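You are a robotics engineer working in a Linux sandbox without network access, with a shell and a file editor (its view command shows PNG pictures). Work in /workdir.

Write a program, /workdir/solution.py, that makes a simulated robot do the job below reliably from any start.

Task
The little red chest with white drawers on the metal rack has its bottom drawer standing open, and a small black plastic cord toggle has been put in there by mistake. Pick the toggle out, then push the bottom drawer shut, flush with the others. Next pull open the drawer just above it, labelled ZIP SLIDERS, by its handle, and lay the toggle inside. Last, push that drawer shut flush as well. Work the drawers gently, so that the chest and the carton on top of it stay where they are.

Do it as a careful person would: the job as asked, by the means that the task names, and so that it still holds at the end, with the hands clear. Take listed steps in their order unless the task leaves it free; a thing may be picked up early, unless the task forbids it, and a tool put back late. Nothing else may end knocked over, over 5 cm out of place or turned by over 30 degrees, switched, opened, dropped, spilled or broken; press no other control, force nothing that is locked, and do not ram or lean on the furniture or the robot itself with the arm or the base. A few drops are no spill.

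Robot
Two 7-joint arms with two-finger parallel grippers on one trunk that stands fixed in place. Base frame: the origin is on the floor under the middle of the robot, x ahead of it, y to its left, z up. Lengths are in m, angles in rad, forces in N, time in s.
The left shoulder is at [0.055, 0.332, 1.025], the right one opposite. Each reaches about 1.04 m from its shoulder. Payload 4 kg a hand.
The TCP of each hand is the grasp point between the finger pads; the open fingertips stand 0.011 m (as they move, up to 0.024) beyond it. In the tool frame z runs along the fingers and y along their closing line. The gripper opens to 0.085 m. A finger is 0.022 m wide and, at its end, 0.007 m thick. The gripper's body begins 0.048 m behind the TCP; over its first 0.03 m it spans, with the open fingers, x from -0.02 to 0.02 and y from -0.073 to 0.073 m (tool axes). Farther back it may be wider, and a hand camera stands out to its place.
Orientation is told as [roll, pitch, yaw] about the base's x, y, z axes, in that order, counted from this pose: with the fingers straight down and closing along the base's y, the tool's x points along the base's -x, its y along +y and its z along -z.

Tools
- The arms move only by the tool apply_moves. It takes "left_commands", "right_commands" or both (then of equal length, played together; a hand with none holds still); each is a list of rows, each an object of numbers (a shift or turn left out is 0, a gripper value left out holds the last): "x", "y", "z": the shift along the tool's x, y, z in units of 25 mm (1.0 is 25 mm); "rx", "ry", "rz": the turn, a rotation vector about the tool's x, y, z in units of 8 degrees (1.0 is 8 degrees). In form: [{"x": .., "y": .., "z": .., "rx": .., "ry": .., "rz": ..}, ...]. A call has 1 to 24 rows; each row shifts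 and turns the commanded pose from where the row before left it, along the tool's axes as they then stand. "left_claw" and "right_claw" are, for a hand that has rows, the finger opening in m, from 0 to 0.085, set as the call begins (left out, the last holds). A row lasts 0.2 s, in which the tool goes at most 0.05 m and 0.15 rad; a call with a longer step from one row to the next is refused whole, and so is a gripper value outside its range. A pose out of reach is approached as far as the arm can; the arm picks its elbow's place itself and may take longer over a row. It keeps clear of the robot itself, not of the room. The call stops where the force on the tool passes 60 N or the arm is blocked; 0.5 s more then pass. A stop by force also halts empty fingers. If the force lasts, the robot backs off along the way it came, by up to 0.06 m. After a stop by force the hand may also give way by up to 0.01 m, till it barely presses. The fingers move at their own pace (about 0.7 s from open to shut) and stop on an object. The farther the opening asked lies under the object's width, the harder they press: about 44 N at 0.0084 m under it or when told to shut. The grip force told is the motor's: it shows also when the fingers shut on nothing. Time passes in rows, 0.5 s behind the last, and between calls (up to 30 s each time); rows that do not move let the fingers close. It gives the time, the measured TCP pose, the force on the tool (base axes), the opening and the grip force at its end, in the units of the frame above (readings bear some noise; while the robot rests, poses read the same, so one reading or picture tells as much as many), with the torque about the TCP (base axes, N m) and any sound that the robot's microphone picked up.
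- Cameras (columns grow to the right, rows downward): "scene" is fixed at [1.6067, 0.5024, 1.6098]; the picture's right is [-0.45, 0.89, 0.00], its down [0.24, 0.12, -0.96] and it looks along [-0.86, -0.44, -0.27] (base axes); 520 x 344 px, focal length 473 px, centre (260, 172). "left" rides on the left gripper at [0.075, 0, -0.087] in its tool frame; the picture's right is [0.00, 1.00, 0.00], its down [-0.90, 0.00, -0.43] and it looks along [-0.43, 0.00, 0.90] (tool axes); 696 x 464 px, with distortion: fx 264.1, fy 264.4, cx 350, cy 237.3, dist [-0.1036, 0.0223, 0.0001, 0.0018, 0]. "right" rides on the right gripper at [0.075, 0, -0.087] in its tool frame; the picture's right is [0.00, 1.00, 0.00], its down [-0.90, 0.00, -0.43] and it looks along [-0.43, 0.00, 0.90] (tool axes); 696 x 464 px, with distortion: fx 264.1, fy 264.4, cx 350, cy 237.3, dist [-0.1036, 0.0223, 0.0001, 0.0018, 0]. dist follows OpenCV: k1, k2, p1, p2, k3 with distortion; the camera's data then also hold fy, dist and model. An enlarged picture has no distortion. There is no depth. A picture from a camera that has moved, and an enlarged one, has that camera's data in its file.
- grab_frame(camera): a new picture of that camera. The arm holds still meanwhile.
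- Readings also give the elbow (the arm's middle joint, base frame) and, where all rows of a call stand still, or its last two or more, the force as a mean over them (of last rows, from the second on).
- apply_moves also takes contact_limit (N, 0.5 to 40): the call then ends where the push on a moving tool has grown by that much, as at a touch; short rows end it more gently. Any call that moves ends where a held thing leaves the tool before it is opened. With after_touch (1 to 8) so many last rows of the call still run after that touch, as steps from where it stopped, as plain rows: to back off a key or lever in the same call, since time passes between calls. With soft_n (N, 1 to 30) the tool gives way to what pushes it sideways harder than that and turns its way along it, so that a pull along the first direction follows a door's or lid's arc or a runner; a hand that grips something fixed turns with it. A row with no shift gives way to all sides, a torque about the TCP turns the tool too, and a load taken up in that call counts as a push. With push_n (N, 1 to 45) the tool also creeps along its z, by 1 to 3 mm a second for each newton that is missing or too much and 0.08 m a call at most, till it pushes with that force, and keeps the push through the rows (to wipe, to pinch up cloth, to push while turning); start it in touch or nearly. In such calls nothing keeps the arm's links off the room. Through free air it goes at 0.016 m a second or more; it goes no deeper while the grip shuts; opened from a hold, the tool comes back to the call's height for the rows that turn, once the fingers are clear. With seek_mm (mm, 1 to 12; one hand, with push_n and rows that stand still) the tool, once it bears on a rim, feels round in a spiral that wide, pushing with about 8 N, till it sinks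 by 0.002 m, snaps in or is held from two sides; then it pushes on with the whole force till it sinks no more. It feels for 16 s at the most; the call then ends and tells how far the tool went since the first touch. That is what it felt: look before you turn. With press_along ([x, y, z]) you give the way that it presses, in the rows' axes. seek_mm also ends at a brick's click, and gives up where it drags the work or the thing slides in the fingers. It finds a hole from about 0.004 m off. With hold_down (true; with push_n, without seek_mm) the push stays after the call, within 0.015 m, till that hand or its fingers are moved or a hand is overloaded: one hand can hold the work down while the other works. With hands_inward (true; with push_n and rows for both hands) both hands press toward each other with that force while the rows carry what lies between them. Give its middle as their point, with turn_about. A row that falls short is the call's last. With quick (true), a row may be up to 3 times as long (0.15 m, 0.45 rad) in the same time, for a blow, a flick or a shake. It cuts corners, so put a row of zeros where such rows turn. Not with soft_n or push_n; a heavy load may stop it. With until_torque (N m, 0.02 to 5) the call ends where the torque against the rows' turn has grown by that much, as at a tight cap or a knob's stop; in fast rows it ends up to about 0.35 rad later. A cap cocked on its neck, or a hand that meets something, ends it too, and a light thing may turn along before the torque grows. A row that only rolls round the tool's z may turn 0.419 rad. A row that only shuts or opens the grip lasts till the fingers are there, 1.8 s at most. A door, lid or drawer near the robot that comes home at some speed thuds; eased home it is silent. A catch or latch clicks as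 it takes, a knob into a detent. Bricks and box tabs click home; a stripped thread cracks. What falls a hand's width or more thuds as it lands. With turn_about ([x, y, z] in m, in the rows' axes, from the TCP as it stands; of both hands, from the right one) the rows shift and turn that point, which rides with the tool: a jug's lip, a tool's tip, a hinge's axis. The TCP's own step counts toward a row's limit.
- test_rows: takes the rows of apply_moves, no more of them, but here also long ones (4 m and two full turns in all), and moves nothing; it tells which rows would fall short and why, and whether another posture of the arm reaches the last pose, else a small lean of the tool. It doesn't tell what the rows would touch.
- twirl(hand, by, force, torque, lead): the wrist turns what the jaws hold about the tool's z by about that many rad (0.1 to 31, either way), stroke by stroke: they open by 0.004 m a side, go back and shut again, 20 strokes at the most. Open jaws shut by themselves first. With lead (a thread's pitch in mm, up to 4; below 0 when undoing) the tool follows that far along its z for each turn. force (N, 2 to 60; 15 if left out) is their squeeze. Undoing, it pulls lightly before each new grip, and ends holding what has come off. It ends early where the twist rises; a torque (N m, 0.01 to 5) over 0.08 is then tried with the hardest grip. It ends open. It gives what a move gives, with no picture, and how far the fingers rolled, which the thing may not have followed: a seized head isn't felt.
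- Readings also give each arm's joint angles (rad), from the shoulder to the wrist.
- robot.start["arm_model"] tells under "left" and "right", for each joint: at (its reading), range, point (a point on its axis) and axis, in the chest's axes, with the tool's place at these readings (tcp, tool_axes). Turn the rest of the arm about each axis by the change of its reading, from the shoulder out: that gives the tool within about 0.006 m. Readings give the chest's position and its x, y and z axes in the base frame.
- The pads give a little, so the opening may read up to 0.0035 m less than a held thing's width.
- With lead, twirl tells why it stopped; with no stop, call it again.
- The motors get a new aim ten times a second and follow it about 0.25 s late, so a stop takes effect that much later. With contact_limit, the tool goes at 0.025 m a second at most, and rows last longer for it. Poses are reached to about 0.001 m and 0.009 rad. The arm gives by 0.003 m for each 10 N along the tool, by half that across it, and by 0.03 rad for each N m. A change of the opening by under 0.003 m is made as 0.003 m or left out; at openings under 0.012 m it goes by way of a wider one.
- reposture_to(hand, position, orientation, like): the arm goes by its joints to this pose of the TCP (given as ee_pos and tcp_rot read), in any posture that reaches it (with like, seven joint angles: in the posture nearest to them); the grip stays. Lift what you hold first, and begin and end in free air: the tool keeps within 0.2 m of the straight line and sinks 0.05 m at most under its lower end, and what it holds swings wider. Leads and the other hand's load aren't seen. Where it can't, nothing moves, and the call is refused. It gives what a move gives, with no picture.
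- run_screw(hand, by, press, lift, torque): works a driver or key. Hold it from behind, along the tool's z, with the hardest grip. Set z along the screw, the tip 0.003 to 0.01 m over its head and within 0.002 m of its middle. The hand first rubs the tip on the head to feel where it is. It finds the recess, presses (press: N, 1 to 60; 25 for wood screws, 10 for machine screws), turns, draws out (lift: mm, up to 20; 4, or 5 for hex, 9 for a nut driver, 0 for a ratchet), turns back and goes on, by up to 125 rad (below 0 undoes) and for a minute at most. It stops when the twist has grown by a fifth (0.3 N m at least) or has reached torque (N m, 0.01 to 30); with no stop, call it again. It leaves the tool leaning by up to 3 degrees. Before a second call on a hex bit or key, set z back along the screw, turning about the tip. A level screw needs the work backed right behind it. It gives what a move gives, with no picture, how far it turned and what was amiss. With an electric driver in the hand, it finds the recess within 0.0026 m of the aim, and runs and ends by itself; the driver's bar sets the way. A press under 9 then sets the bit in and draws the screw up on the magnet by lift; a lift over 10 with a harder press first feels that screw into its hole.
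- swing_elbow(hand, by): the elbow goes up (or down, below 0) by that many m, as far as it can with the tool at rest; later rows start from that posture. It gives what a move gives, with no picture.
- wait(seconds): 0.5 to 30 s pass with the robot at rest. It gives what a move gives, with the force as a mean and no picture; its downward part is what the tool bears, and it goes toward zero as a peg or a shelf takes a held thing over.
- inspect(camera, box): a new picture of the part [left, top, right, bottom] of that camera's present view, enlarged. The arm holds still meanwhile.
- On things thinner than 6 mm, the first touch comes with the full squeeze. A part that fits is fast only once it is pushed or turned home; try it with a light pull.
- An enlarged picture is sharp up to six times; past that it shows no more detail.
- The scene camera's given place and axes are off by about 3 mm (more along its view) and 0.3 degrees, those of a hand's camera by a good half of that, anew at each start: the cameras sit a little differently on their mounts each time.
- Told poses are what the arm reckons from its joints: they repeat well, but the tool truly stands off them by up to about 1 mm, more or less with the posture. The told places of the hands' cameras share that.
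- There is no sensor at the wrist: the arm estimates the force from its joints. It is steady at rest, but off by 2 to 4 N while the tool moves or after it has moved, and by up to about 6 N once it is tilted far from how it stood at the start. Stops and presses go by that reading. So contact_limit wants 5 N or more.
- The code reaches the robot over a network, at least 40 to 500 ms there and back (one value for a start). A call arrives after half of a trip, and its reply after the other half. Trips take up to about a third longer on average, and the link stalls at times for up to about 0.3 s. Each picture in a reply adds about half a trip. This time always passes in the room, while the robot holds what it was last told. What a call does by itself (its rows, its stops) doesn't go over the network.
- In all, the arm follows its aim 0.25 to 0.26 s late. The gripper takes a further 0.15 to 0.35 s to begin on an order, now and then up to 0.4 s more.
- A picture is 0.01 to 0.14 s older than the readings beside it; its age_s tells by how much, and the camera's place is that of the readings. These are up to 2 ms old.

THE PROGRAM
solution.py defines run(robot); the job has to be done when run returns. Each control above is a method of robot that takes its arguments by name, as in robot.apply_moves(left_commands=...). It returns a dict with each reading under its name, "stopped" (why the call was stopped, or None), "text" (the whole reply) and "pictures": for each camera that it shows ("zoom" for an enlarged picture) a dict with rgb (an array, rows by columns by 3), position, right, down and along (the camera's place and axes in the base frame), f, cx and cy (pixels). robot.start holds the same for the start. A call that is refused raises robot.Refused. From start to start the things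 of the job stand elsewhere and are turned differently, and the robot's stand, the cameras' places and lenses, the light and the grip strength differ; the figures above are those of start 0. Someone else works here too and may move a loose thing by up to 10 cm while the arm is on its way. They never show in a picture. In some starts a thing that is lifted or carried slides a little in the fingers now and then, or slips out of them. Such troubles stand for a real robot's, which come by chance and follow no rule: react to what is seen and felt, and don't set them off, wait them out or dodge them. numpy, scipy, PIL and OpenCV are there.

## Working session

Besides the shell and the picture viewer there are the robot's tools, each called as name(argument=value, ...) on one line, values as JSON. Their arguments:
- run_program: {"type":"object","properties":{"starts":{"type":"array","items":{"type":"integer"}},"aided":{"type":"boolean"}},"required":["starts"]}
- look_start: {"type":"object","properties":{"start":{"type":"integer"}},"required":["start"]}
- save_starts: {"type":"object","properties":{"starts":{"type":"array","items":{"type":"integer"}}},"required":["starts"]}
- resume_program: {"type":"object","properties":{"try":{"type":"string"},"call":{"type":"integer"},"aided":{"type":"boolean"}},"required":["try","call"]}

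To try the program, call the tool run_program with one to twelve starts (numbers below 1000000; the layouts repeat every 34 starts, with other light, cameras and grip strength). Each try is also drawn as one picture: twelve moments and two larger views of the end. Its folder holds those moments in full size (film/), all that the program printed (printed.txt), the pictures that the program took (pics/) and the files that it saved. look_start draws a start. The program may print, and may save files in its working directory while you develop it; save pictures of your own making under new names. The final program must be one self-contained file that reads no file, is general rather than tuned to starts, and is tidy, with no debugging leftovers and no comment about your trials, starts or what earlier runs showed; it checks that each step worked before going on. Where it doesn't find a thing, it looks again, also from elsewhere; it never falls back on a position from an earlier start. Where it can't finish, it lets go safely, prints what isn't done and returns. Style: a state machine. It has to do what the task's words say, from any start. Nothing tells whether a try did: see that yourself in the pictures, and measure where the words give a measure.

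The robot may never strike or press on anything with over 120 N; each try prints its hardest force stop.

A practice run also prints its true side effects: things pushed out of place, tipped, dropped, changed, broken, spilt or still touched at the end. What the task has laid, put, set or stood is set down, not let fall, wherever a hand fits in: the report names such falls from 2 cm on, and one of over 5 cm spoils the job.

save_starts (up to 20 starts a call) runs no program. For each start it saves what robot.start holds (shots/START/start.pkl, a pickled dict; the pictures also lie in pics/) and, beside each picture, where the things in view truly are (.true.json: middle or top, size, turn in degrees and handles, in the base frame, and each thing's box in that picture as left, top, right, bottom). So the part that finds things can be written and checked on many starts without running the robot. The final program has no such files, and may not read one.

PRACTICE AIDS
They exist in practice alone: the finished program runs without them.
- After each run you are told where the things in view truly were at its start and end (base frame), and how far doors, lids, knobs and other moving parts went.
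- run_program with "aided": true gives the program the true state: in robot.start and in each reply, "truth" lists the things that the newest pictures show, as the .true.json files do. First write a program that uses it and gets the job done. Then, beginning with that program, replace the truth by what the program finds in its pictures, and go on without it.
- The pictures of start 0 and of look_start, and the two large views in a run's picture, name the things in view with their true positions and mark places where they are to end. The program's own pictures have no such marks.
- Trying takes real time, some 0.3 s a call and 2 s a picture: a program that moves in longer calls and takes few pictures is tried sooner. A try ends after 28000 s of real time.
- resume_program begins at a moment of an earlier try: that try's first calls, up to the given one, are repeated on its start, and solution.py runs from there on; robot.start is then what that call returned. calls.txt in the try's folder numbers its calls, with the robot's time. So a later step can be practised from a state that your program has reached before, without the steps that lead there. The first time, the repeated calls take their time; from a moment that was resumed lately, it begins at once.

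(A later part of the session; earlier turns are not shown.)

```bash
cd /workdir && cat src/30_chest* src/35_measure* src/40_toggle* src/45_table*
```

```text
# ---------------------------------------------------------------- finding the chest

def chest_patches():
    """Spots on the chest, as (points, outward normal, weight of red, weight of white)."""
    across = np.linspace(-0.075, 0.075, 4)
    heights = np.linspace(0.03, 0.21, 4)
    depths = np.linspace(-0.06, 0.06, 3)
    post = HALF_WIDTH - RAIL / 2
    return [
        (grid([-post, post], [FRONT], heights), (0, 1, 0), 1.0, 0.0),
        (grid(across, [FRONT], RAIL / 2 + PITCH * np.arange(1, 5)), (0, 1, 0), 1.0, 0.0),
        (grid([-0.08, -0.055, 0.055, 0.08], [FRONT], 0.031 + PITCH * np.arange(1, 4)),
         (0, 1, 0), -1.0, 1.0),
        (grid([HALF_WIDTH], depths, heights[1:]), (1, 0, 0), 0.3, 0.0),
        (grid([-HALF_WIDTH], depths, heights[1:]), (-1, 0, 0), 0.3, 0.0),
        (grid(across, FRONT + np.array([0.03, 0.06, 0.09]), [RIM_Z - 0.01]), (0, 0, 1), -1.0, 0.7),
        (grid([-0.125, 0.125], [FRONT + 0.04], heights[:1]), (0, 0, 1), -0.5, 0.0),
        (grid(across, [0.0, 0.05], [HEIGHT + 0.05]), (0, 0, 1), -1.0, 0.0),
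    ]


def chest_likeness(picture, red, white, places):
    """How much each of the places (rows of x, y, yaw) looks like the chest."""
    cos, sin = np.cos(places[:, 2:]), np.sin(places[:, 2:])

    def turned(u, v, z):
        return np.stack(np.broadcast_arrays(cos * u - sin * v, sin * u + cos * v, z), -1)

    foot = np.column_stack([places[:, :2], np.full(len(places), SHELF_HEIGHT)])[:, None]
    score = np.zeros(len(places))
    for points, normal, red_weight, white_weight in chest_patches():
        spots = foot + turned(*points.T)
        sight = picture.camera.position - spots.mean(axis=1)
        facing = (turned(*normal)[:, 0] * sight).sum(axis=1) / np.linalg.norm(sight, axis=1)
        values = np.nan_to_num(picture.read(red_weight * red + white_weight * white, spots))
        score += np.clip(8 * facing - 0.5, 0, 1) * values.mean(axis=1)
    return score


def search_chest(picture, places, step):
    """The likeliest pose of the chest among or near the given places, and its score."""
    red = np.clip((picture.redness() - 0.2) / 0.4, 0, 1)
    value = picture.rgb.max(axis=2)
    grey = np.clip(2.0 - 5.0 * (value - picture.rgb.min(axis=2)) / (value + 10), 0, 1)
    white = grey * np.clip(value / np.percentile(value, 90), 0, 1) ** 2
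    distance = np.linalg.norm([*places[:, :2].mean(axis=0), SHELF_HEIGHT] - picture.camera.position)
    while True:
        blur = max(0.4, 0.25 * step * picture.focal[0] / distance)
        maps = [cv2.GaussianBlur(image, (0, 0), blur) for image in (red, white)]
        scores = np.concatenate([chest_likeness(picture, *maps, part)
                                 for part in np.array_split(places, len(places) // 5000 + 1)])
        order = np.argsort(-scores)
        if step < 0.002:
            x, y, yaw = places[order[0]]
            return Pose.level(x, y, SHELF_HEIGHT, yaw), scores[order[0]]
        kept = places[order[:400 if step > 0.008 else 60]]
        step /= 2
        nudges = step * grid([-1, 0, 1], [-1, 0, 1], [-8, 0, 8])
        places = np.unique(np.round(kept[:, None] + nudges, 5).reshape(-1, 3), axis=0)


def places_within_reach(picture, shoulder):
    """Places where something red shows and a chest would face the shoulder."""
    span = np.arange(-1.0, 1.0, 0.02)
    places = grid(shoulder[0] + span, shoulder[1] + span, np.arange(-np.pi, np.pi, 0.16))
    away = shoulder[:2] - places[:, :2]
    ahead = away[:, 1] * np.cos(places[:, 2]) - away[:, 0] * np.sin(places[:, 2])
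    distance = np.linalg.norm(away, axis=1)
    places = places[(ahead > FRONT) & (distance > 0.22) & (distance < 1.0)]
    middles = np.column_stack([places[:, :2], np.full(len(places), SHELF_HEIGHT + HEIGHT / 2)])
    return places[picture.read(cv2.dilate(picture.redness(), np.ones((41, 41))), middles) > 0.4]


def chest_edges():
    """The edges of the red frame round the drawers."""
    inner = HALF_WIDTH - RAIL
    edges = []
    for base in PITCH * np.arange(4):
        for side in (-1, 1):
            edges += [
                edge_samples((side * inner, FRONT, base + 0.016), (side * inner, FRONT, base + 0.048),
                             (-side, 0, 0), 8),
                edge_samples((side * 0.035, FRONT, base + PITCH), (side * 0.088, FRONT, base + PITCH),
                             -UP, 7),
                edge_samples((side * 0.035, FRONT, base + RAIL + 0.0005),
                             (side * 0.088, FRONT, base + RAIL + 0.0005), UP, 7)]
    return np.vstack(edges)


def fit_chest(pictures, guess, doubt):
    """The chest's pose from the edges of its frame, and the share of them that fit.

    `doubt` is how far off the guess may be.
    """
    edges = chest_edges()
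    views = []
    for picture in pictures:
        red, green, blue = cv2.split(picture.rgb)
        excess = cv2.GaussianBlur(np.maximum(red - np.maximum(green, blue), 0), (0, 0), 0.6)
        views.append((picture, excess / max(np.percentile(excess, 99), 30)))
    scale = max(picture.focal[0] / np.linalg.norm(picture.camera.position - guess.position)
                for picture in pictures)

    def place(values):
        return guess.carry(Pose.level(*values))

    reaches = np.maximum(scale * doubt * np.array([1, 0.6, 0.3, 0.15]), 2.5).round()
    values, share = fit_edges(views, edges, place, doubt * np.array([2, 2, 1, 20]), reaches, 0.12)
    return place(values), share


def lettering(picture, image, chest, level, out, rows):
    """A square-on view of a drawer's label, were the drawer that far out; rows are heights."""
    points = grid([FRONT + out], level * PITCH + LABEL_Z + rows, np.linspace(-0.03, 0.03, 120))
    return picture.read(image, chest.to_base(points[:, [2, 0, 1]])).reshape(len(rows), -1)


def drawer_out(picture, chest, level, expected, doubt):
    """How far a drawer stands out, by where its label's lettering shows; or None."""
    darkness = picture.darkness()
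    rows = np.arange(-0.009, 0.0091, 0.00025)

    def likeness(out):
        label = lettering(picture, darkness, chest, level, out, rows)
        margin = np.maximum(label[rows > 0.0065].mean(axis=0), label[rows < -0.0065].mean(axis=0))
        ink = (label[abs(rows) < 0.004].mean(axis=0) - margin).reshape(4, -1)
        return np.nan_to_num(np.minimum(ink.mean(axis=1), 2 * ink.std(axis=1)).min())

    out = max(np.arange(max(expected - doubt, -0.003), expected + doubt, 0.0007), key=likeness)
    if likeness(out) < 0.08:
        return None
    for _ in range(2):
        rise = np.gradient(lettering(picture, picture.rgb.max(axis=2), chest, level, out, rows).mean(axis=1))
        lines = []
        for side in (-1, 1):
            slope = side * rise * (abs(rows - side * 0.005) < 0.003)
            weight = np.maximum(slope - 0.5 * slope.max(), 0) * (abs(rows - rows[slope.argmax()]) < 0.001)
            lines.append((weight * rows).sum() / (weight.sum() + 1e-9))
        sight = chest.to_local(picture.camera.position) - (0, FRONT + out, level * PITCH + LABEL_Z)
        out -= np.mean(lines) * sight[1] / sight[2]
    return out if np.isfinite(out) else None


# ---------------------------------------------------------------- finding the toggle

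def toggle_edges(toggle, picture):
    """The outline that a lying toggle shows to a camera, in the toggle's frame."""
    angles = np.radians(np.arange(0, 360, 15))
    skin = np.vstack([np.column_stack([np.full(len(angles), x), r * np.cos(angles), r * np.sin(angles)])
                      for x, r in TOGGLE_PROFILE])
    local = picture.camera.to_local(toggle.to_base(skin))
    hull = cv2.convexHull(np.float32(1000 * local[:, :2] / local[:, 2:]), returnPoints=False)[:, 0]
    corners = skin[np.append(hull, hull[0])]
    lengths = np.append(0, np.linalg.norm(np.diff(corners, axis=0), axis=1).cumsum())
    steps = np.linspace(0, lengths[-1], 60, endpoint=False)
    points = np.column_stack([np.interp(steps, lengths, column) for column in corners.T])
    return np.stack([points, unit(np.roll(points, -1, 0) - np.roll(points, 1, 0)), unit(points)], 1)


def dark_spots(picture, ground, us, vs):
    """Places of small dark things on a level ground, within the given ranges, the darkest first."""
    us, vs = (np.arange(low, high, 0.001) for low, high in (us, vs))
    darkness = picture.darkness()
    size = int(0.035 * picture.focal[0] / np.linalg.norm(
        ground.to_base([us.mean(), vs.mean(), 0]) - picture.camera.position)) | 1
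    spots = darkness - cv2.morphologyEx(darkness, cv2.MORPH_OPEN, np.ones((size, size)))
    places = ground.to_base(grid(us, vs, [TOGGLE_RADIUS])).reshape(len(us), len(vs), 3)
    score = cv2.GaussianBlur(np.nan_to_num(picture.read(spots, places)), (0, 0), 3.5)
    peaks = (score == cv2.dilate(score, np.ones((21, 21)))) & (score > 0.4)
    return places[peaks][np.argsort(-score[peaks])]


def fit_toggle(picture, place):
    """The toggle's frame (x along its axis) near a place, or None if it isn't there."""
    darkness = picture.darkness()
    shifts = grid(*[np.arange(-0.006, 0.0061, 0.001)] * 2, [0])
    best, guess = -np.inf, None
    for yaw in np.radians(np.arange(0, 360, 10)):
        frame = Pose.level(*place, yaw)
        rim = toggle_edges(frame, picture)[:, 0]
        inner, outer = (picture.read(darkness, frame.to_base(share * rim) + shifts[:, None])
                        for share in (0.85, 1.15))
        score = np.nan_to_num(inner - outer).clip(max=1.0).mean(axis=1)
        if score.max() > best:
            best, guess = score.max(), frame.shifted(shifts[score.argmax()])

    def placed(values):
        return guess.carry(Pose.level(values[0], values[1], 0.0, values[2]))

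    scale = picture.focal[0] / np.linalg.norm(place - picture.camera.position)
    reaches = np.maximum(scale * np.array([0.002, 0.0012, 0.0012]), 2).round()
    values, share = fit_edges([(picture, darkness)], toggle_edges(guess, picture), placed,
                              np.array([0.004, 0.004, 0.3]), reaches, 0.08)
    return placed(values) if best > 0.3 and share > 0.6 else None


# ---------------------------------------------------------------- finding the table

def shows_wood(picture, places):
    """Which of the places show as pale, bare wood."""
    red, green, blue = cv2.split(cv2.GaussianBlur(picture.rgb, (0, 0), 1.5) + 1)
    level = picture.read(green, places)
    bright = 0.65 * np.nanpercentile(level, 90)
    yellow = (green - blue) / red
    usual = np.median(picture.read(yellow, places)[level > bright])
    even = np.hypot(*np.gradient(np.log(green))) < 0.03
    wood = even & (green > bright) & (green > 0.65 * red) & ((yellow > 0.5 * usual) | (green > 240))
    return picture.read(wood, places) > 0.5


def free_table_spot(pictures, shoulder):
    """A place on the table, well inside its edges and near the shoulder; or None."""
    cell = 0.005
    span = np.arange(-1.2, 1.2, cell)
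    places = grid(shoulder[0] + span, shoulder[1] + span, [TABLE_HEIGHT]).reshape(len(span), -1, 3)
    reach = np.linalg.norm(places[..., :2] - shoulder[:2], axis=2)
    wood = np.any([shows_wood(picture, places) for picture in pictures], axis=0) & (reach < 1.15)
    inside = cell * distance_transform_edt(wood)
    _, patches = cv2.connectedComponents(np.uint8(inside > 0.08))
    cost = reach + 4 * np.maximum(0.135 - inside, 0)
    cost[patches != patches.flat[inside.argmax()]] = np.inf
    if inside.max() < 0.135 or cost.min() > 0.87:
        return None
    return places.reshape(-1, 3)[cost.argmin()]
```

```bash
cd /workdir && cat src/50_arm* src/55_motion* src/57_eye*
```

```text
# ---------------------------------------------------------------- the room and the arm's shape

def slab(corners, half_widths, spacing):
    """Points on a part of the hand: a (y, z) outline with its half width along x."""
    rim = outline(np.column_stack([np.broadcast_to(half_widths, len(corners)), corners]), spacing)
    return np.vstack([rim, rim * [-1, 1, 1], rim[::2] * [0, 1, 1]])


@functools.lru_cache(maxsize=None)
def finger_points(opening):
    """Points on the outside of both fingers and their links, in the tool frame."""
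    gap, tip = opening / 2, fingertip(opening)
    back = gap + PAD_THICKNESS
    finger = np.vstack([
        slab([(gap, tip - PAD_LENGTH), (gap, tip), (back, tip), (back, tip - PAD_LENGTH)],
             PAD_HALF_WIDTH, 0.004),
        slab([(gap + 0.014, tip - 0.007), (gap + 0.014, tip - 0.036)], 0.0075, 0.004),
        slab([(gap + 0.003, tip - 0.037), (gap + 0.015, tip - 0.037), (gap + 0.030, tip - 0.047),
              (0.062 + 0.08 * opening, -0.064 - 0.25 * opening), (0.03, -0.09)], 0.0135, 0.004),
        slab([(gap + 0.003, tip - 0.04), (gap + 0.013, tip - 0.044), (0.02, -0.078)], 0.0195, 0.006)])
    return np.unique(np.vstack([finger, finger * [1, -1, 1]]).round(4), axis=0)


@functools.lru_cache(maxsize=None)
def hand_balls(opening):
    """The whole hand as balls in the tool frame: their middles and their radii."""
    boxes = [((0.068, 0.099), (-0.014, 0.014), (-0.114, -0.08)),     # hand camera
             ((0.035, 0.079), (-0.049, 0.049), (-0.164, -0.136)),    # wrist module
             ((-0.056, -0.03), (-0.02, 0.02), (-0.121, -0.081))]     # connector
    parts = [(finger_points(opening), 0.0), (grid([0], [0], np.arange(-0.113, -0.22, -0.01)), 0.044)]
    parts += [(grid(*[np.linspace(low + 0.004, high - 0.004, int((high - low) / 0.01) + 1)
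                      for low, high in box]), 0.009) for box in boxes]
    return (np.vstack([points for points, _ in parts]),
            np.concatenate([np.full(len(points), radius) for points, radius in parts]))


class Room:
    """Obstacles, as groups of boxes that each stand square in some frame."""

    def __init__(self, *groups):
        self.groups = [(frame, np.array(boxes, float)) for frame, boxes in groups]

    def __add__(self, other):
        return Room(*self.groups, *other.groups)

    def distance(self, points):
        """From each point to the nearest obstacle; below 0 inside of one."""
        nearest = np.full(np.shape(points)[:-1], np.inf)
        for frame, boxes in self.groups:
            x, y, z = (np.maximum(low - along[..., None], along[..., None] - high) for along, (low, high)
                       in zip(np.moveaxis(frame.to_local(points), -1, 0), boxes.transpose(1, 2, 0)))
            outside = np.sqrt(np.maximum(x, 0) ** 2 + np.maximum(y, 0) ** 2 + np.maximum(z, 0) ** 2)
            inside = np.minimum(np.maximum(np.maximum(x, y), z), 0)
            nearest = np.minimum(nearest, (outside + inside).min(axis=-1))
        return nearest

    def hand_clearance(self, pose, opening):
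        middles, radii = hand_balls(round(opening, 3))
        return (self.distance(pose.to_base(middles)) - radii).min()

    def clearances_at(self, places, axes, opening, enough):
        """The hand's clearances, up to `enough`, in one attitude at several nearby places."""
        middles, radii = hand_balls(round(opening, 3))
        middles, centre = middles @ axes.T, places.mean(axis=0)
        near = self.distance(middles + centre) - radii < enough + np.linalg.norm(places - centre, axis=1).max()
        return (self.distance(middles[near] + places[:, None]) - radii[near]).min(axis=1, initial=enough)

    def clearances(self, first, last, opening):
        """The hand's clearances along a straight move."""
        distance, angle = first.apart(last)
        shares = np.linspace(0, 1, int(max(distance / 0.008, angle / 0.06)) + 2)
        return np.array([self.hand_clearance(first.towards(last, share), opening) for share in shares])

    def hides(self, point, camera):
        return self.distance(np.linspace(point, camera, 150)).min() < 0


BASE = Pose(np.zeros(3), np.eye(3))
ANY = (-3.0, 3.0)
MAST = Room((BASE, [((-0.08, -0.01), (-0.035, 0.035), (0.0, 1.7)),
                    ((-0.1, 0.06), (-0.09, 0.07), (1.48, 1.7))]))
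LOW_THINGS = Room((BASE, [(ANY, ANY, (-1.0, 0.88))]))                        # table, chairs
WORK_SPACE = Room((BASE, [((0.15, 3.0), (-3.0, 0.36), ANY)]))                  # of the right arm
UNSEEN_SIDE = Room((BASE, [(ANY, (-3.0, -0.42), ANY), ((0.15, 3.0), (-3.0, -0.28), (0.0, 1.14))]))


def chest_room(chest, shoulder, level=None, out=0.0):
    """The chest with one drawer standing `out`, and all the space that its rack may take.

    The open drawer's floor is left out, since the fingers have to come down to it.
    """
    rack = np.clip(chest.to_local(shoulder)[1] - 0.10, 0.10, 0.18)
    outer, face = INNER_HALF_WIDTH + WALL, FRONT + out
    boxes = [((-3.0, -0.15), (-3.0, rack), ANY),                  # posts and the next bay
             ((-3.0, -HALF_WIDTH), (-3.0, 0.10), ANY),
             ((-3.0, -outer), (-3.0, FRONT), ANY),
             ((outer, 3.0), (-3.0, FRONT), ANY),
             (ANY, (-3.0, rack), (-3.0, 0.0)),                    # the shelf and all below it
             (ANY, (-3.0, rack), (0.415, 3.0))]                   # the shelf above
    if level is None:
        boxes.append((ANY, (-3.0, FRONT), ANY))
    else:
        walls = (level * PITCH + RAIL, level * PITCH + RIM_Z)
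        boxes += [(ANY, (-3.0, FRONT), ((level + 1) * PITCH, 3.0)),
                  (ANY, (-3.0, FRONT), (-3.0, level * PITCH)),
                  (ANY, (-3.0, face - DRAWER_DEPTH), ANY),
                  ((-outer, -INNER_HALF_WIDTH), (-3.0, face), walls),
                  ((INNER_HALF_WIDTH, outer), (-3.0, face), walls),
                  ((-outer, outer), (face - WALL, face), walls)]
    for k in range(4):
        root, middle = (face if k == level else FRONT), k * PITCH + TAB_Z
        boxes.append(((-TAB_HALF_WIDTH, TAB_HALF_WIDTH), (root, root + TAB_DEPTH),
                      (middle - TAB_THICKNESS / 2, middle + TAB_THICKNESS / 2)))
    return Room((chest, boxes))


class Kinematics:
    """One arm's joints, built from the model that the robot gives at the start."""

    LINK_RADIUS = 0.05
    SWINGS = np.radians(np.arange(-60, 121, 7.5))   # of the elbow, round the line to the wrist

    def __init__(self, start, side):
        model = start["arm_model"][side]
        trunk = Pose(np.array(start["chest position"]), np.array(start["chest axes"]).T)
        self.rest = np.array(model["at"])
        self.low, self.high = np.array(model["range"]).T
        self.points = trunk.to_base(model["point"])
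        self.axes = unit(model["axis"] @ trunk.axes.T)
        tool_axes = Rotation.from_matrix(trunk.axes @ np.array(model["tool_axes"]).T).as_matrix()
        self.tool = Pose(trunk.to_base(model["tcp"]), tool_axes)
        self.shoulder = np.append(self.points[0, :2], self.points[1, 2])
        self.upper_arm, self.forearm = np.linalg.norm(np.diff(self.points[1::2], axis=0), axis=1)
        self.hand_length = np.linalg.norm(self.tool.position - self.points[5])
        self.upright_tool, _, upright_axes = self.forward(np.zeros(7))
        self.senses = np.sign(upright_axes.sum(axis=1))
        self.body = MAST                            # the rest of the robot

    def forward(self, joints):
        """The tool's pose, and each joint's point and axis."""
        spins = Rotation.from_rotvec(self.axes * (joints - self.rest)[:, None]).as_matrix()
        rotation, shift = np.eye(3), np.zeros(3)
        points, axes = np.empty((7, 3)), np.empty((7, 3))
        for i in range(7):
            points[i], axes[i] = rotation @ self.points[i] + shift, rotation @ self.axes[i]
            rotation = rotation @ spins[i]
            shift = points[i] - rotation @ self.points[i]
        return Pose(shift, rotation).carry(self.tool), points, axes

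    def solve(self, pose, joints):
        """The joint angles near the given ones that reach the pose, or None."""
        for _ in range(30):
            now, points, axes = self.forward(joints)
            error = np.append(pose.position - now.position,
                              0.3 * cv2.Rodrigues(pose.axes @ now.axes.T)[0])
            if error @ error < 1e-7:
                return joints
            jacobian = np.hstack([np.cross(axes, now.position - points), 0.3 * axes])
            step = jacobian @ np.linalg.solve(jacobian.T @ jacobian + 1e-4 * np.eye(6), error)
            joints = np.clip(joints + step * min(1.0, 0.5 / abs(step).max()),
                             self.low + 0.05, self.high - 0.05)
        return None

    def as_room(self, joints):
        """The arm in this posture, as an obstacle."""
        pose, points, _ = self.forward(joints)
        links = [(points[0], points[3], 0.06), (points[3], points[5], 0.06), (points[5], pose.position, 0.09)]
        return Room((BASE, [np.column_stack([np.minimum(a, b) - pad, np.maximum(a, b) + pad])
                            for a, b, pad in links]))

    def spine_clearance(self, elbow, wrist, pointing, room):
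        upper = np.linspace((self.shoulder + elbow) / 2, elbow, 4)
        spine = [upper, np.linspace(elbow, wrist, 8), np.linspace(wrist, wrist + 0.08 * pointing, 3)]
        return room.distance(np.concatenate(spine)).min(axis=0) - self.LINK_RADIUS

    def link_clearance(self, joints, room):
        pose, points, _ = self.forward(joints)
        return self.spine_clearance(points[3], points[5], pose.axes[:, 2], room)

    def clearance(self, joints, opening, room):
        return min(self.link_clearance(joints, room), room.hand_clearance(self.forward(joints)[0], opening))

    def slack(self, joints):
        return np.minimum(joints - self.low, self.high - joints).min(axis=-1)

    def elbow_choices(self, poses, room):
        """For each pose and swing: the elbow, the wrist and the ease, from 0 (none) to 1."""
        pointing = np.array([pose.axes[:, 2] for pose in poses])[:, None]
        wrist = np.array([pose.position for pose in poses])[:, None] - self.hand_length * pointing
        span = np.linalg.norm(wrist - self.shoulder, axis=2, keepdims=True)
        line = (wrist - self.shoulder) / span
        side = unit(np.cross(UP, line))
        along = (self.upper_arm ** 2 - self.forearm ** 2 + span ** 2) / (2 * span)
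        radius = np.sqrt(np.maximum(self.upper_arm ** 2 - along ** 2, 1e-6))
        elbow = self.shoulder + along * line + radius * (
            np.cos(self.SWINGS)[:, None] * np.cross(line, side) + np.sin(self.SWINGS)[:, None] * side)
        wrist = np.broadcast_to(wrist, elbow.shape)
        bend = np.arccos(np.clip((unit(wrist - elbow) * pointing).sum(axis=2), -1, 1))
        stretch = self.upper_arm + self.forearm - span[..., 0]
        margins = [(self.spine_clearance(elbow, wrist, pointing, room + self.body) - 0.012) / 0.05,
                   (self.high[5] - 0.08 - bend) / 0.3, 0.3 + bend / 0.7,
                   (stretch - 0.01) / 0.04, (span[..., 0] - 0.27) / 0.06]
        return elbow, wrist, np.clip(functools.reduce(np.minimum, margins), 0, 1)

    def rough_postures(self, elbow, wrist, pose):
        """The four sets of joint angles that put the elbow and the hand about there."""
        upper, fore = unit(elbow - self.shoulder), unit(wrist - elbow)
        hinge = unit(np.cross(upper, fore))
        upper_axes, fore_axes = (np.column_stack([np.cross(hinge, z), hinge, z]) for z in (upper, fore))
        triples = Rotation.from_matrix(
            [upper_axes, fore_axes.T @ pose.axes @ self.upright_tool.axes.T]).as_euler("ZYZ")
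        shoulders, wrists = ([t, t * [1, -1, 1] + [np.pi, 0, np.pi]] for t in triples)
        angles = np.array([[*s, np.arccos(upper @ fore), *w] for s in shoulders for w in wrists])
        return (angles * self.senses + np.pi) % (2 * np.pi) - np.pi

    def follow(self, joints, poses):
        """The postures along straight moves through the poses, or None where they fail."""
        track = [joints]
        for first, second in zip(poses, poses[1:]):
            distance, angle = first.apart(second)
            for share in np.linspace(0, 1, int(max(distance / 0.04, angle / 0.15)) + 2)[1:]:
                track.append(self.solve(first.towards(second, share), track[-1]))
                if track[-1] is None:
                    return None
        return track

    def can_follow(self, joints, poses, room):
        track = self.follow(joints, poses)
        return track is not None and min(self.link_clearance(q, room + self.body) for q in track) > 0.01

    def posture_for(self, poses, room, now):
        """A good posture at the first pose from which straight moves reach the others, or None."""
        elbow, wrist, ease = self.elbow_choices(poses, room)
        ease = ease.min(axis=0)
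        ranked = [(0.15 * np.linalg.norm(joints - now) - ease[k] + 2 * max(0.45 - self.slack(joints), 0),
                   joints)
                  for k in np.flatnonzero(ease)
                  for joints in self.rough_postures(elbow[0, k], wrist[0, k], poses[0])]
        for _, seed in sorted(ranked, key=lambda entry: entry[0])[:12]:
            joints = self.solve(poses[0], seed)
            if joints is not None and self.can_follow(joints, poses, room):
                return joints
        return None

    def route(self, first, last, opening, room):
        """Postures that lead from one to another through free air, or None."""
        room = room + self.body + LOW_THINGS
        ends = [self.clearance(q, opening, room) for q in (first, last)]

        def free(a, b):
            for q in np.linspace(a, b, int(abs(b - a).max() / 0.04) + 3)[1:-1]:
                needed = min(0.03, *(clear - 0.002 + 0.02 * abs(q - end).max()
                                     for clear, end in zip(ends, (first, last))))
                if self.clearance(q, opening, room) < needed:
                    return False
            return True

        if free(first, last):
            return [last]
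        random = np.random.default_rng(0)
        vias = (first + random.uniform(0, 1, (400, 1)) * (last - first)
                + random.normal(size=(400, 7)) * np.linspace(0.1, 0.7, 400)[:, None])
        for via in np.clip(vias, self.low + 0.15, self.high - 0.15):
            if self.clearance(via, opening, room) > 0.04 and free(first, via) and free(via, last):
                return [via, last]
        return None


class Arm:
    """Moves one arm and keeps its latest readings."""

    def __init__(self, robot, side):
        self.robot, self.side = robot, side
        self.model = Kinematics(robot.start, side)
        self.reading = robot.start

    def read(self, name):
        return np.array(self.reading[f"{self.side}_{name}"])

    @property
    def pose(self):
        return Pose(self.read("ee_pos"), turn("xyz", self.read("tcp_rot")) @ HAND_DOWN)

    @property
    def joints(self):
        return self.read("joint angles")

    @property
    def opening(self):
        return float(self.read("grip_width"))

    def play(self, rows, **options):
        self.reading = self.robot.apply_moves(**{f"{self.side}_commands": rows}, **options)

    def set_fingers(self, opening):
        self.play([{"x": 0.0}] * 3, **{f"{self.side}_claw": float(opening)})

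    def glide(self, target, step=0.03, **options):
        """Move straight to a pose, `step` to a row; gives why it stopped short, if it did."""
        start = self.pose
        distance, angle = start.apart(target)
        count = int(max(distance / step, angle / 0.12)) + 1
        poses = [start.towards(target, share) for share in np.linspace(0, 1, count + 1)]
        rows = []
        for before, after in zip(poses, poses[1:]):
            move = before.inverse().carry(after)
            spin = Rotation.from_matrix(move.axes).as_rotvec(degrees=True)
            rows.append(dict(zip(("x", "y", "z", "rx", "ry", "rz"),
                                 map(float, (*move.position / 0.025, *spin / 8)))))
        for first in range(0, count, 24):
            self.play(rows[first:first + 24], **options)
            if self.reading["stopped"]:
                break
        return self.reading["stopped"]

    def bend_to(self, joints):
        """Go by the joints, in pieces short enough to stay on the checked way."""
        start = self.joints
        for piece in np.linspace(start, joints, int(abs(joints - start).max() / 0.6) + 2)[1:]:
            pose = self.model.forward(piece)[0]
            self.reading = self.robot.reposture_to(
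                hand=self.side, position=pose.position.tolist(), like=piece.tolist(),
                orientation=Rotation.from_matrix(pose.axes @ HAND_DOWN).as_euler("xyz").tolist())
            if self.reading["stopped"]:
                raise GiveUp(f"the {self.side} arm was stopped: {self.reading['stopped']}")

    def travel(self, posture, room):
        """Go to a posture through free air; False if there is no way."""
        route = None if posture is None else self.model.route(self.joints, posture, self.opening, room)
        for joints in route or []:
            self.bend_to(joints)
        return route is not None

    def enter(self, path, room):
        """Go to a path's first pose, in a posture from which the others follow; False if it can't."""
        here = self.pose
        distance, angle = here.apart(path[0])
        if distance < 0.3 and angle < 1.0 and self.model.can_follow(self.joints, [here, *path], room):
            gaps = room.clearances(here, path[0], self.opening)
            if gaps.min() >= min(0.02, gaps[0], gaps[-1]) - 0.002:
                self.glide(path[0])
                if self.pose.apart(path[0])[0] < 0.004:
                    return True
        return self.travel(self.model.posture_for(path, room, self.joints), room)

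    def enter_any(self, paths, room):
        """Enter the first of the paths that the arm can follow, and give it; or None."""
        return next((path for path in itertools.islice(paths, 12) if self.enter(path, room)), None)

    def swing(self, angle):
        """Swing the whole arm about the upright axis of its first joint."""
        self.bend_to(self.joints + np.eye(7)[0] * self.model.senses[0] * angle)


def finger_edges(opening):
    """The edges of the pads that the hand's camera sees against the room, in the tool frame."""
    tip, half = fingertip(opening), PAD_HALF_WIDTH
    edges = []
    for side in (-1, 1):
        y = side * opening / 2
        edges += [
            edge_samples((-0.008, y, tip), (0.008, y, tip), (0, 0, 1), 10),
            edge_samples((-half, y, tip - 0.004), (-half, y, tip - 0.033), (-1, 0, 0), 14),
            edge_samples((half, y + side * 0.002, tip), (half, y + side * 0.006, tip), (0, 0, 1), 5)]
    return np.vstack(edges)


class Eye:
    """A hand's camera.  The open fingers in its pictures tell how it sits on its mount."""

    def __init__(self, arm):
        self.arm = arm
        self.shift = np.zeros(3)
        self.finger_images = []
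        self.learn(Picture(arm.robot.start["pictures"][arm.side]))

    def learn(self, picture):
        if self.arm.opening < OPEN - 0.0006:
            return
        self.finger_images.append(picture.rgb.mean(axis=2))
        on_hand = copy.copy(picture)
        on_hand.camera = self.arm.pose.inverse().carry(picture.camera)
        view = (on_hand, -np.log(np.mean(self.finger_images, axis=0) + 20))
        values, share = fit_edges([view], finger_edges(self.arm.opening), BASE.shifted,
                                  np.full(3, 0.002), [10, 5, 3, 2], 0.12)
        self.share = share
        if share > 0.6:
            self.shift = -values

    def corrected(self, picture):
        picture.camera = picture.camera.shifted(self.arm.pose.axes @ self.shift)
        return picture

    def look(self):
        picture = Picture(self.arm.robot.grab_frame(camera=self.arm.side)["pictures"][self.arm.side])
        self.learn(picture)
        return self.corrected(picture)

    def zoom(self, picture, point, radius):
        """An enlarged picture about a point of the present one; that one itself if out of view."""
        box = picture.box_around(point, radius)
        if box is None:
            return picture
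        reply = self.arm.robot.inspect(camera=self.arm.side, box=box)
        return self.corrected(Picture(reply["pictures"]["zoom"]))
```

```bash
cd /workdir && cat src/60_plans*
```

```text
# ---------------------------------------------------------------- choosing poses

CAMERA_MOUNT = Pose(np.array([0.075, 0.0, -0.087]), turn("y", np.radians(-25.5)) @ turn("z", np.pi / 2))
TIP_GAP = 0.0013                            # between the fingers and the ground under the toggle

Grasp = namedtuple("Grasp", "pose opening firm worth")
Drag = namedtuple("Drag", "pose stroke worth")


def by_ease(paths, costs, model, room):
    """Those of the paths (lists of poses) that suit the arm, the easiest and cheapest first."""
    eases = np.array([model.elbow_choices(path, room)[2].min(axis=0).max() for path in paths])
    return [paths[k] for k in np.argsort(np.array(costs) - eases) if eases[k] > 0]


def viewing_poses(frame, spot, targets, hand, room):
    """Poses with the camera at a spot that show all the targets above the fingers."""
    paths, costs = [], []
    for tilt, yaw in grid(range(10, 111, 10), range(-75, 91, 15)):
        axes = hand_axes(tilt, yaw)
        x, y, z = (np.subtract(targets, spot) @ axes @ CAMERA_MOUNT.axes).T
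        pose = frame.carry(Pose(spot - axes @ CAMERA_MOUNT.position, axes))
        if (np.all((abs(x) < z) & (-0.82 * z < y) & (y < 0.06 * z))
                and room.hand_clearance(pose, hand.opening) > 0.02):
            paths.append([pose])
            costs.append(0.3 * hand.pose.apart(pose)[1] + 0.6 * abs(x / z).max())
    return by_ease(paths, costs, hand.model, room)


def best_grasp_with(axes, toggle, room):
    """The best grasp, if any, of a lying toggle with one attitude of the hand.

    The toggle's frame has x along its axis; the hand's axes are given in that frame.
    """
    sideways = unit(axes[:, 1] * [1, 1, 0])
    ahead = np.cross(UP, sideways)
    lengthwise, across = abs(sideways[:2])
    width = round(TOGGLE_LENGTH * lengthwise + 2 * TOGGLE_RADIUS * across, 3)
    skew = np.degrees(np.arcsin(min(lengthwise, across)))
    tip = fingertip(width)
    pad = outline([(-PAD_HALF_WIDTH, 0, 0), (-PAD_HALF_WIDTH, 0, tip),
                   (PAD_HALF_WIDTH, 0, tip), (PAD_HALF_WIDTH, 0, 0)], 0.001) @ axes.T
    best = None
    for play in (0.014, 0.008):
        opening = width + play
        height = TIP_GAP - TOGGLE_RADIUS - min((finger_points(w) @ axes[2]).min() for w in (opening, width))
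        depths = -(height + pad[:, 2] + width / 2 * abs(axes[2, 1]))    # of the higher pad, under the axis
        if depths.max() < (0.0022 if across > lengthwise else 0.001):
            continue
        stretch = pad[depths > 0] @ ahead
        leeway = (np.ptp(stretch) / 2 + (0.005 if across > lengthwise else 0.0)) * max(1 - skew / 30, 0)
        offsets = grid(np.arange(-4, 5) * 0.003, np.array([-1, 0, 1]) * (play / 2 - 0.002))
        offsets = offsets[abs(offsets[:, 0]) <= leeway + 0.001]
        middle = (height * UP - stretch.mean() * ahead
                  + height * axes[2, 1] / (sideways @ axes[:, 1]) * -sideways)
        places = toggle.to_base(middle + offsets @ [ahead, sideways])
        gaps = room.clearances_at(places, toggle.axes @ axes, opening, 0.008)
        for place, (along, aside), gap in zip(places, abs(offsets), gaps):
            worth = (3 * min(gap / 0.004, 1) + gap / 0.008 + depths.max() / 0.0045 + (play / 2 - aside) / 0.007
                     - (skew / 22) ** 2 - along / 0.012 - 2 * abs(axes[2, 1]))
            if gap > 0.0018 and (best is None or worth > best.worth):
                firm = skew < 22 and depths.max() > 0.003 and along < 0.7 * leeway + 0.001
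                best = Grasp(Pose(place, toggle.axes @ axes), opening, firm, worth)
    return best


def toggle_grasps(toggle, room, model, leans):
    """Ways to take the toggle that suit the arm, the best first, one for each attitude."""
    yaws = grid(range(0, 360, 90), range(-30, 31, 10)).sum(axis=1)
    attitudes = [hand_axes(tilt, yaw, lean=lean) for yaw, tilt, lean in grid(yaws, range(-60, 61, 8), leans)]
    poses = [toggle.carry(Pose(np.zeros(3), axes)).backed(0.03) for axes in attitudes]
    eases = model.elbow_choices(poses, room)[2].max(axis=1)
    grasps = [(best_grasp_with(axes, toggle, room), ease) for axes, pose, ease in zip(attitudes, poses, eases)
              if ease and room.hand_clearance(pose, 0.02) > -0.012]
    return sorted((grasp._replace(worth=grasp.worth + 0.7 * np.sqrt(ease)) for grasp, ease in grasps if grasp),
                  key=lambda grasp: -grasp.worth)


def toggle_drags(toggle, goal, room, model):
    """Ways to set the shut fingertips on the toggle and draw it toward a goal, the best first."""
    way = toggle.to_local(goal) * [1, 1, 0]
    strokes = np.array([length * turn("z", angle) @ unit(way) for length, angle in grid(
        np.minimum([0.02, 0.035, 0.05], np.linalg.norm(way)), np.radians([-40, -20, 0, 20, 40]))])
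    drags = []
    for tilt, yaw, roll in grid(range(0, 61, 10), grid([0, 180], range(-45, 46, 15)).sum(axis=1) + 90,
                                range(0, 360, 90)):
        axes = hand_axes(tilt, yaw, roll)
        tip = grid([-PAD_HALF_WIDTH, PAD_HALF_WIDTH], [-PAD_THICKNESS, PAD_THICKNESS], [fingertip(0.0)]) @ axes.T
        low = tip[tip[:, 2] < tip[:, 2].min() + 0.001]          # the corners of its lowest edge or face
        leeway = np.ptp(low[:, 1]) / 2 - 0.003
        offsets = grid([-0.006, 0.0, 0.006], [-leeway, 0.0, leeway], [TOGGLE_RADIUS])
        poses = [toggle.carry(Pose(offset - low.mean(axis=0), axes)) for offset in offsets]
        gaps = room.clearances_at(np.array([pose.position for pose in poses]), poses[0].axes, 0.0, 0.01)
        ease = model.elbow_choices(poses[4:5], room)[2].max()
        worths = (3 * np.minimum(gaps / 0.006, 1) + gaps / 0.01 - abs(offsets[:, 0]) / 0.012
                  - offsets[:, 1] * (unit(way)[1] / 0.012) - abs(offsets[:, 1]) / 0.016 + leeway / 0.01)
        if gaps[worths.argmax()] < 0.004 or not ease:
            continue
        pose = poses[worths.argmax()]
        places = pose.position + np.linspace(0.25, 1, 4)[:, None, None] * (strokes @ toggle.axes.T)
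        free = room.clearances_at(places.reshape(-1, 3), pose.axes, 0.0, 0.005).reshape(4, -1).min(axis=0) > 0.004
        gains = free * (strokes @ unit(way) - 0.4 * np.linalg.norm(strokes, axis=1))
        if gains.max() > 0:
            drags.append(Drag(pose, toggle.axes @ strokes[gains.argmax()],
                              worths.max() + gains.max() / 0.015 + 0.7 * np.sqrt(ease)))
    return sorted(drags, key=lambda drag: -drag.worth)


def ways_down(pose, opening, room, model, height):
    """Paths (far, near, pose) that bring the fingers down from free air, the best first."""
    rises = [pose.axes @ turn("y", angle)[:, 2] * -0.018 for angle in np.radians(range(-60, 61, 15))]
    near = max((pose.shifted(rise) for rise in rises if rise[2] > 0.012),
               key=lambda end: (room.clearances(pose, end, opening).clip(max=0.008).mean()
                                + 0.1 * (pose.position - end.position) @ pose.axes[:, 2]))
    paths, costs = [], []
    for slant, bearing in np.vstack([[0, 0], grid([0.35, 0.8, 1.3], np.radians(range(0, 360, 45)))]):
        way = np.array([slant * np.cos(bearing), slant * np.sin(bearing), 1.0])
        far = near.shifted(height * way)
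        gaps = room.clearances(near, far, opening)
        if gaps[-1] > 0.015 and gaps.min() > min(gaps[0], 0.004) - 0.0005:
            paths.append([far, near, pose])
            costs.append(1.5 * unit(way) @ pose.axes[:, 2] - 150 * gaps.clip(max=0.012).mean())
    return by_ease(paths, costs, model, room)


def resting_poses(place, grasp, toggle, room, model):
    """Poses that set the toggle, as it was taken, on the ground at a place."""
    held = grasp.pose.inverse().carry(toggle)
    ends = held.to_base(grid([-TOGGLE_LENGTH / 2, TOGGLE_LENGTH / 2], [0], [0]))
    paths, costs = [], []
    for yaw, tilt in grid(range(0, 360, 15), range(-40, 41, 10)):
        axes = turn("z", np.radians(yaw)) @ grasp.pose.axes @ turn("y", np.radians(tilt))
        lowest = min((ends @ axes[2]).min() - TOGGLE_RADIUS, (finger_points(0.016) @ axes[2]).min())
        pose = Pose(place - (axes @ held.position) * [1, 1, 0] - lowest * UP, axes)
        gap = room.hand_clearance(pose, grasp.opening)
        if gap > 0.004 and axes[2, 2] < -0.6:
            paths.append([pose, pose.backed(0.05)])
            costs.append(abs(tilt) / 25 - 60 * min(gap, 0.015))
    return [path[0] for path in by_ease(paths, costs, model, room)]


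def pushing_paths(chest, level, out, room, model):
    """Straight paths of the shut fingers that end with their tips on the shut drawer's face."""
    paths, costs = [], []
    for tilt, yaw in grid([60, 70, 80], range(-30, 51, 10)):
        axes = hand_axes(tilt, yaw)
        hand = finger_points(0.0) @ axes.T
        contact = np.array([-0.045 if yaw >= 0 else 0.045, FRONT, level * PITCH + 0.04])
        end = chest.carry(Pose(contact - hand[hand[:, 1].argmin()], axes))
        if room.hand_clearance(end.shifted(0.008 * chest.axes[:, 1]), 0.0) > 0.0075:
            paths.append([end.shifted((out + 0.03) * chest.axes[:, 1]), end])
            costs.append(abs(yaw) / 100 + abs(tilt - 70) / 100)
    return by_ease(paths, costs, model, room)


def pulling_paths(chest, level, out, goal, room, model):
    """Paths (before, on the tab, pulled, clear) for fingers above and below a drawer's tab."""
    paths, costs = [], []
    for yaw in range(-45, 51, 5):
        axes = hand_axes(90, yaw, roll=90 if yaw >= 0 else -90)
        corner = PAD_HALF_WIDTH * abs(axes[1, 0])
        tip = np.array([0.004 * axes[0, 2], FRONT + out + 0.004 + corner, level * PITCH + TAB_Z - 0.0004])
        grip = chest.carry(Pose(tip - fingertip(0.0) * axes[:, 2], axes))
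        if room.hand_clearance(grip, TAB_OPENING) > 0.003:
            paths.append([grip.shifted(way * chest.axes[:, 1]) for way in (0.045, 0.0, goal - out, goal - out + 0.045)])
            costs.append(abs(yaw) / 100)
    return by_ease(paths, costs, model, room)
```

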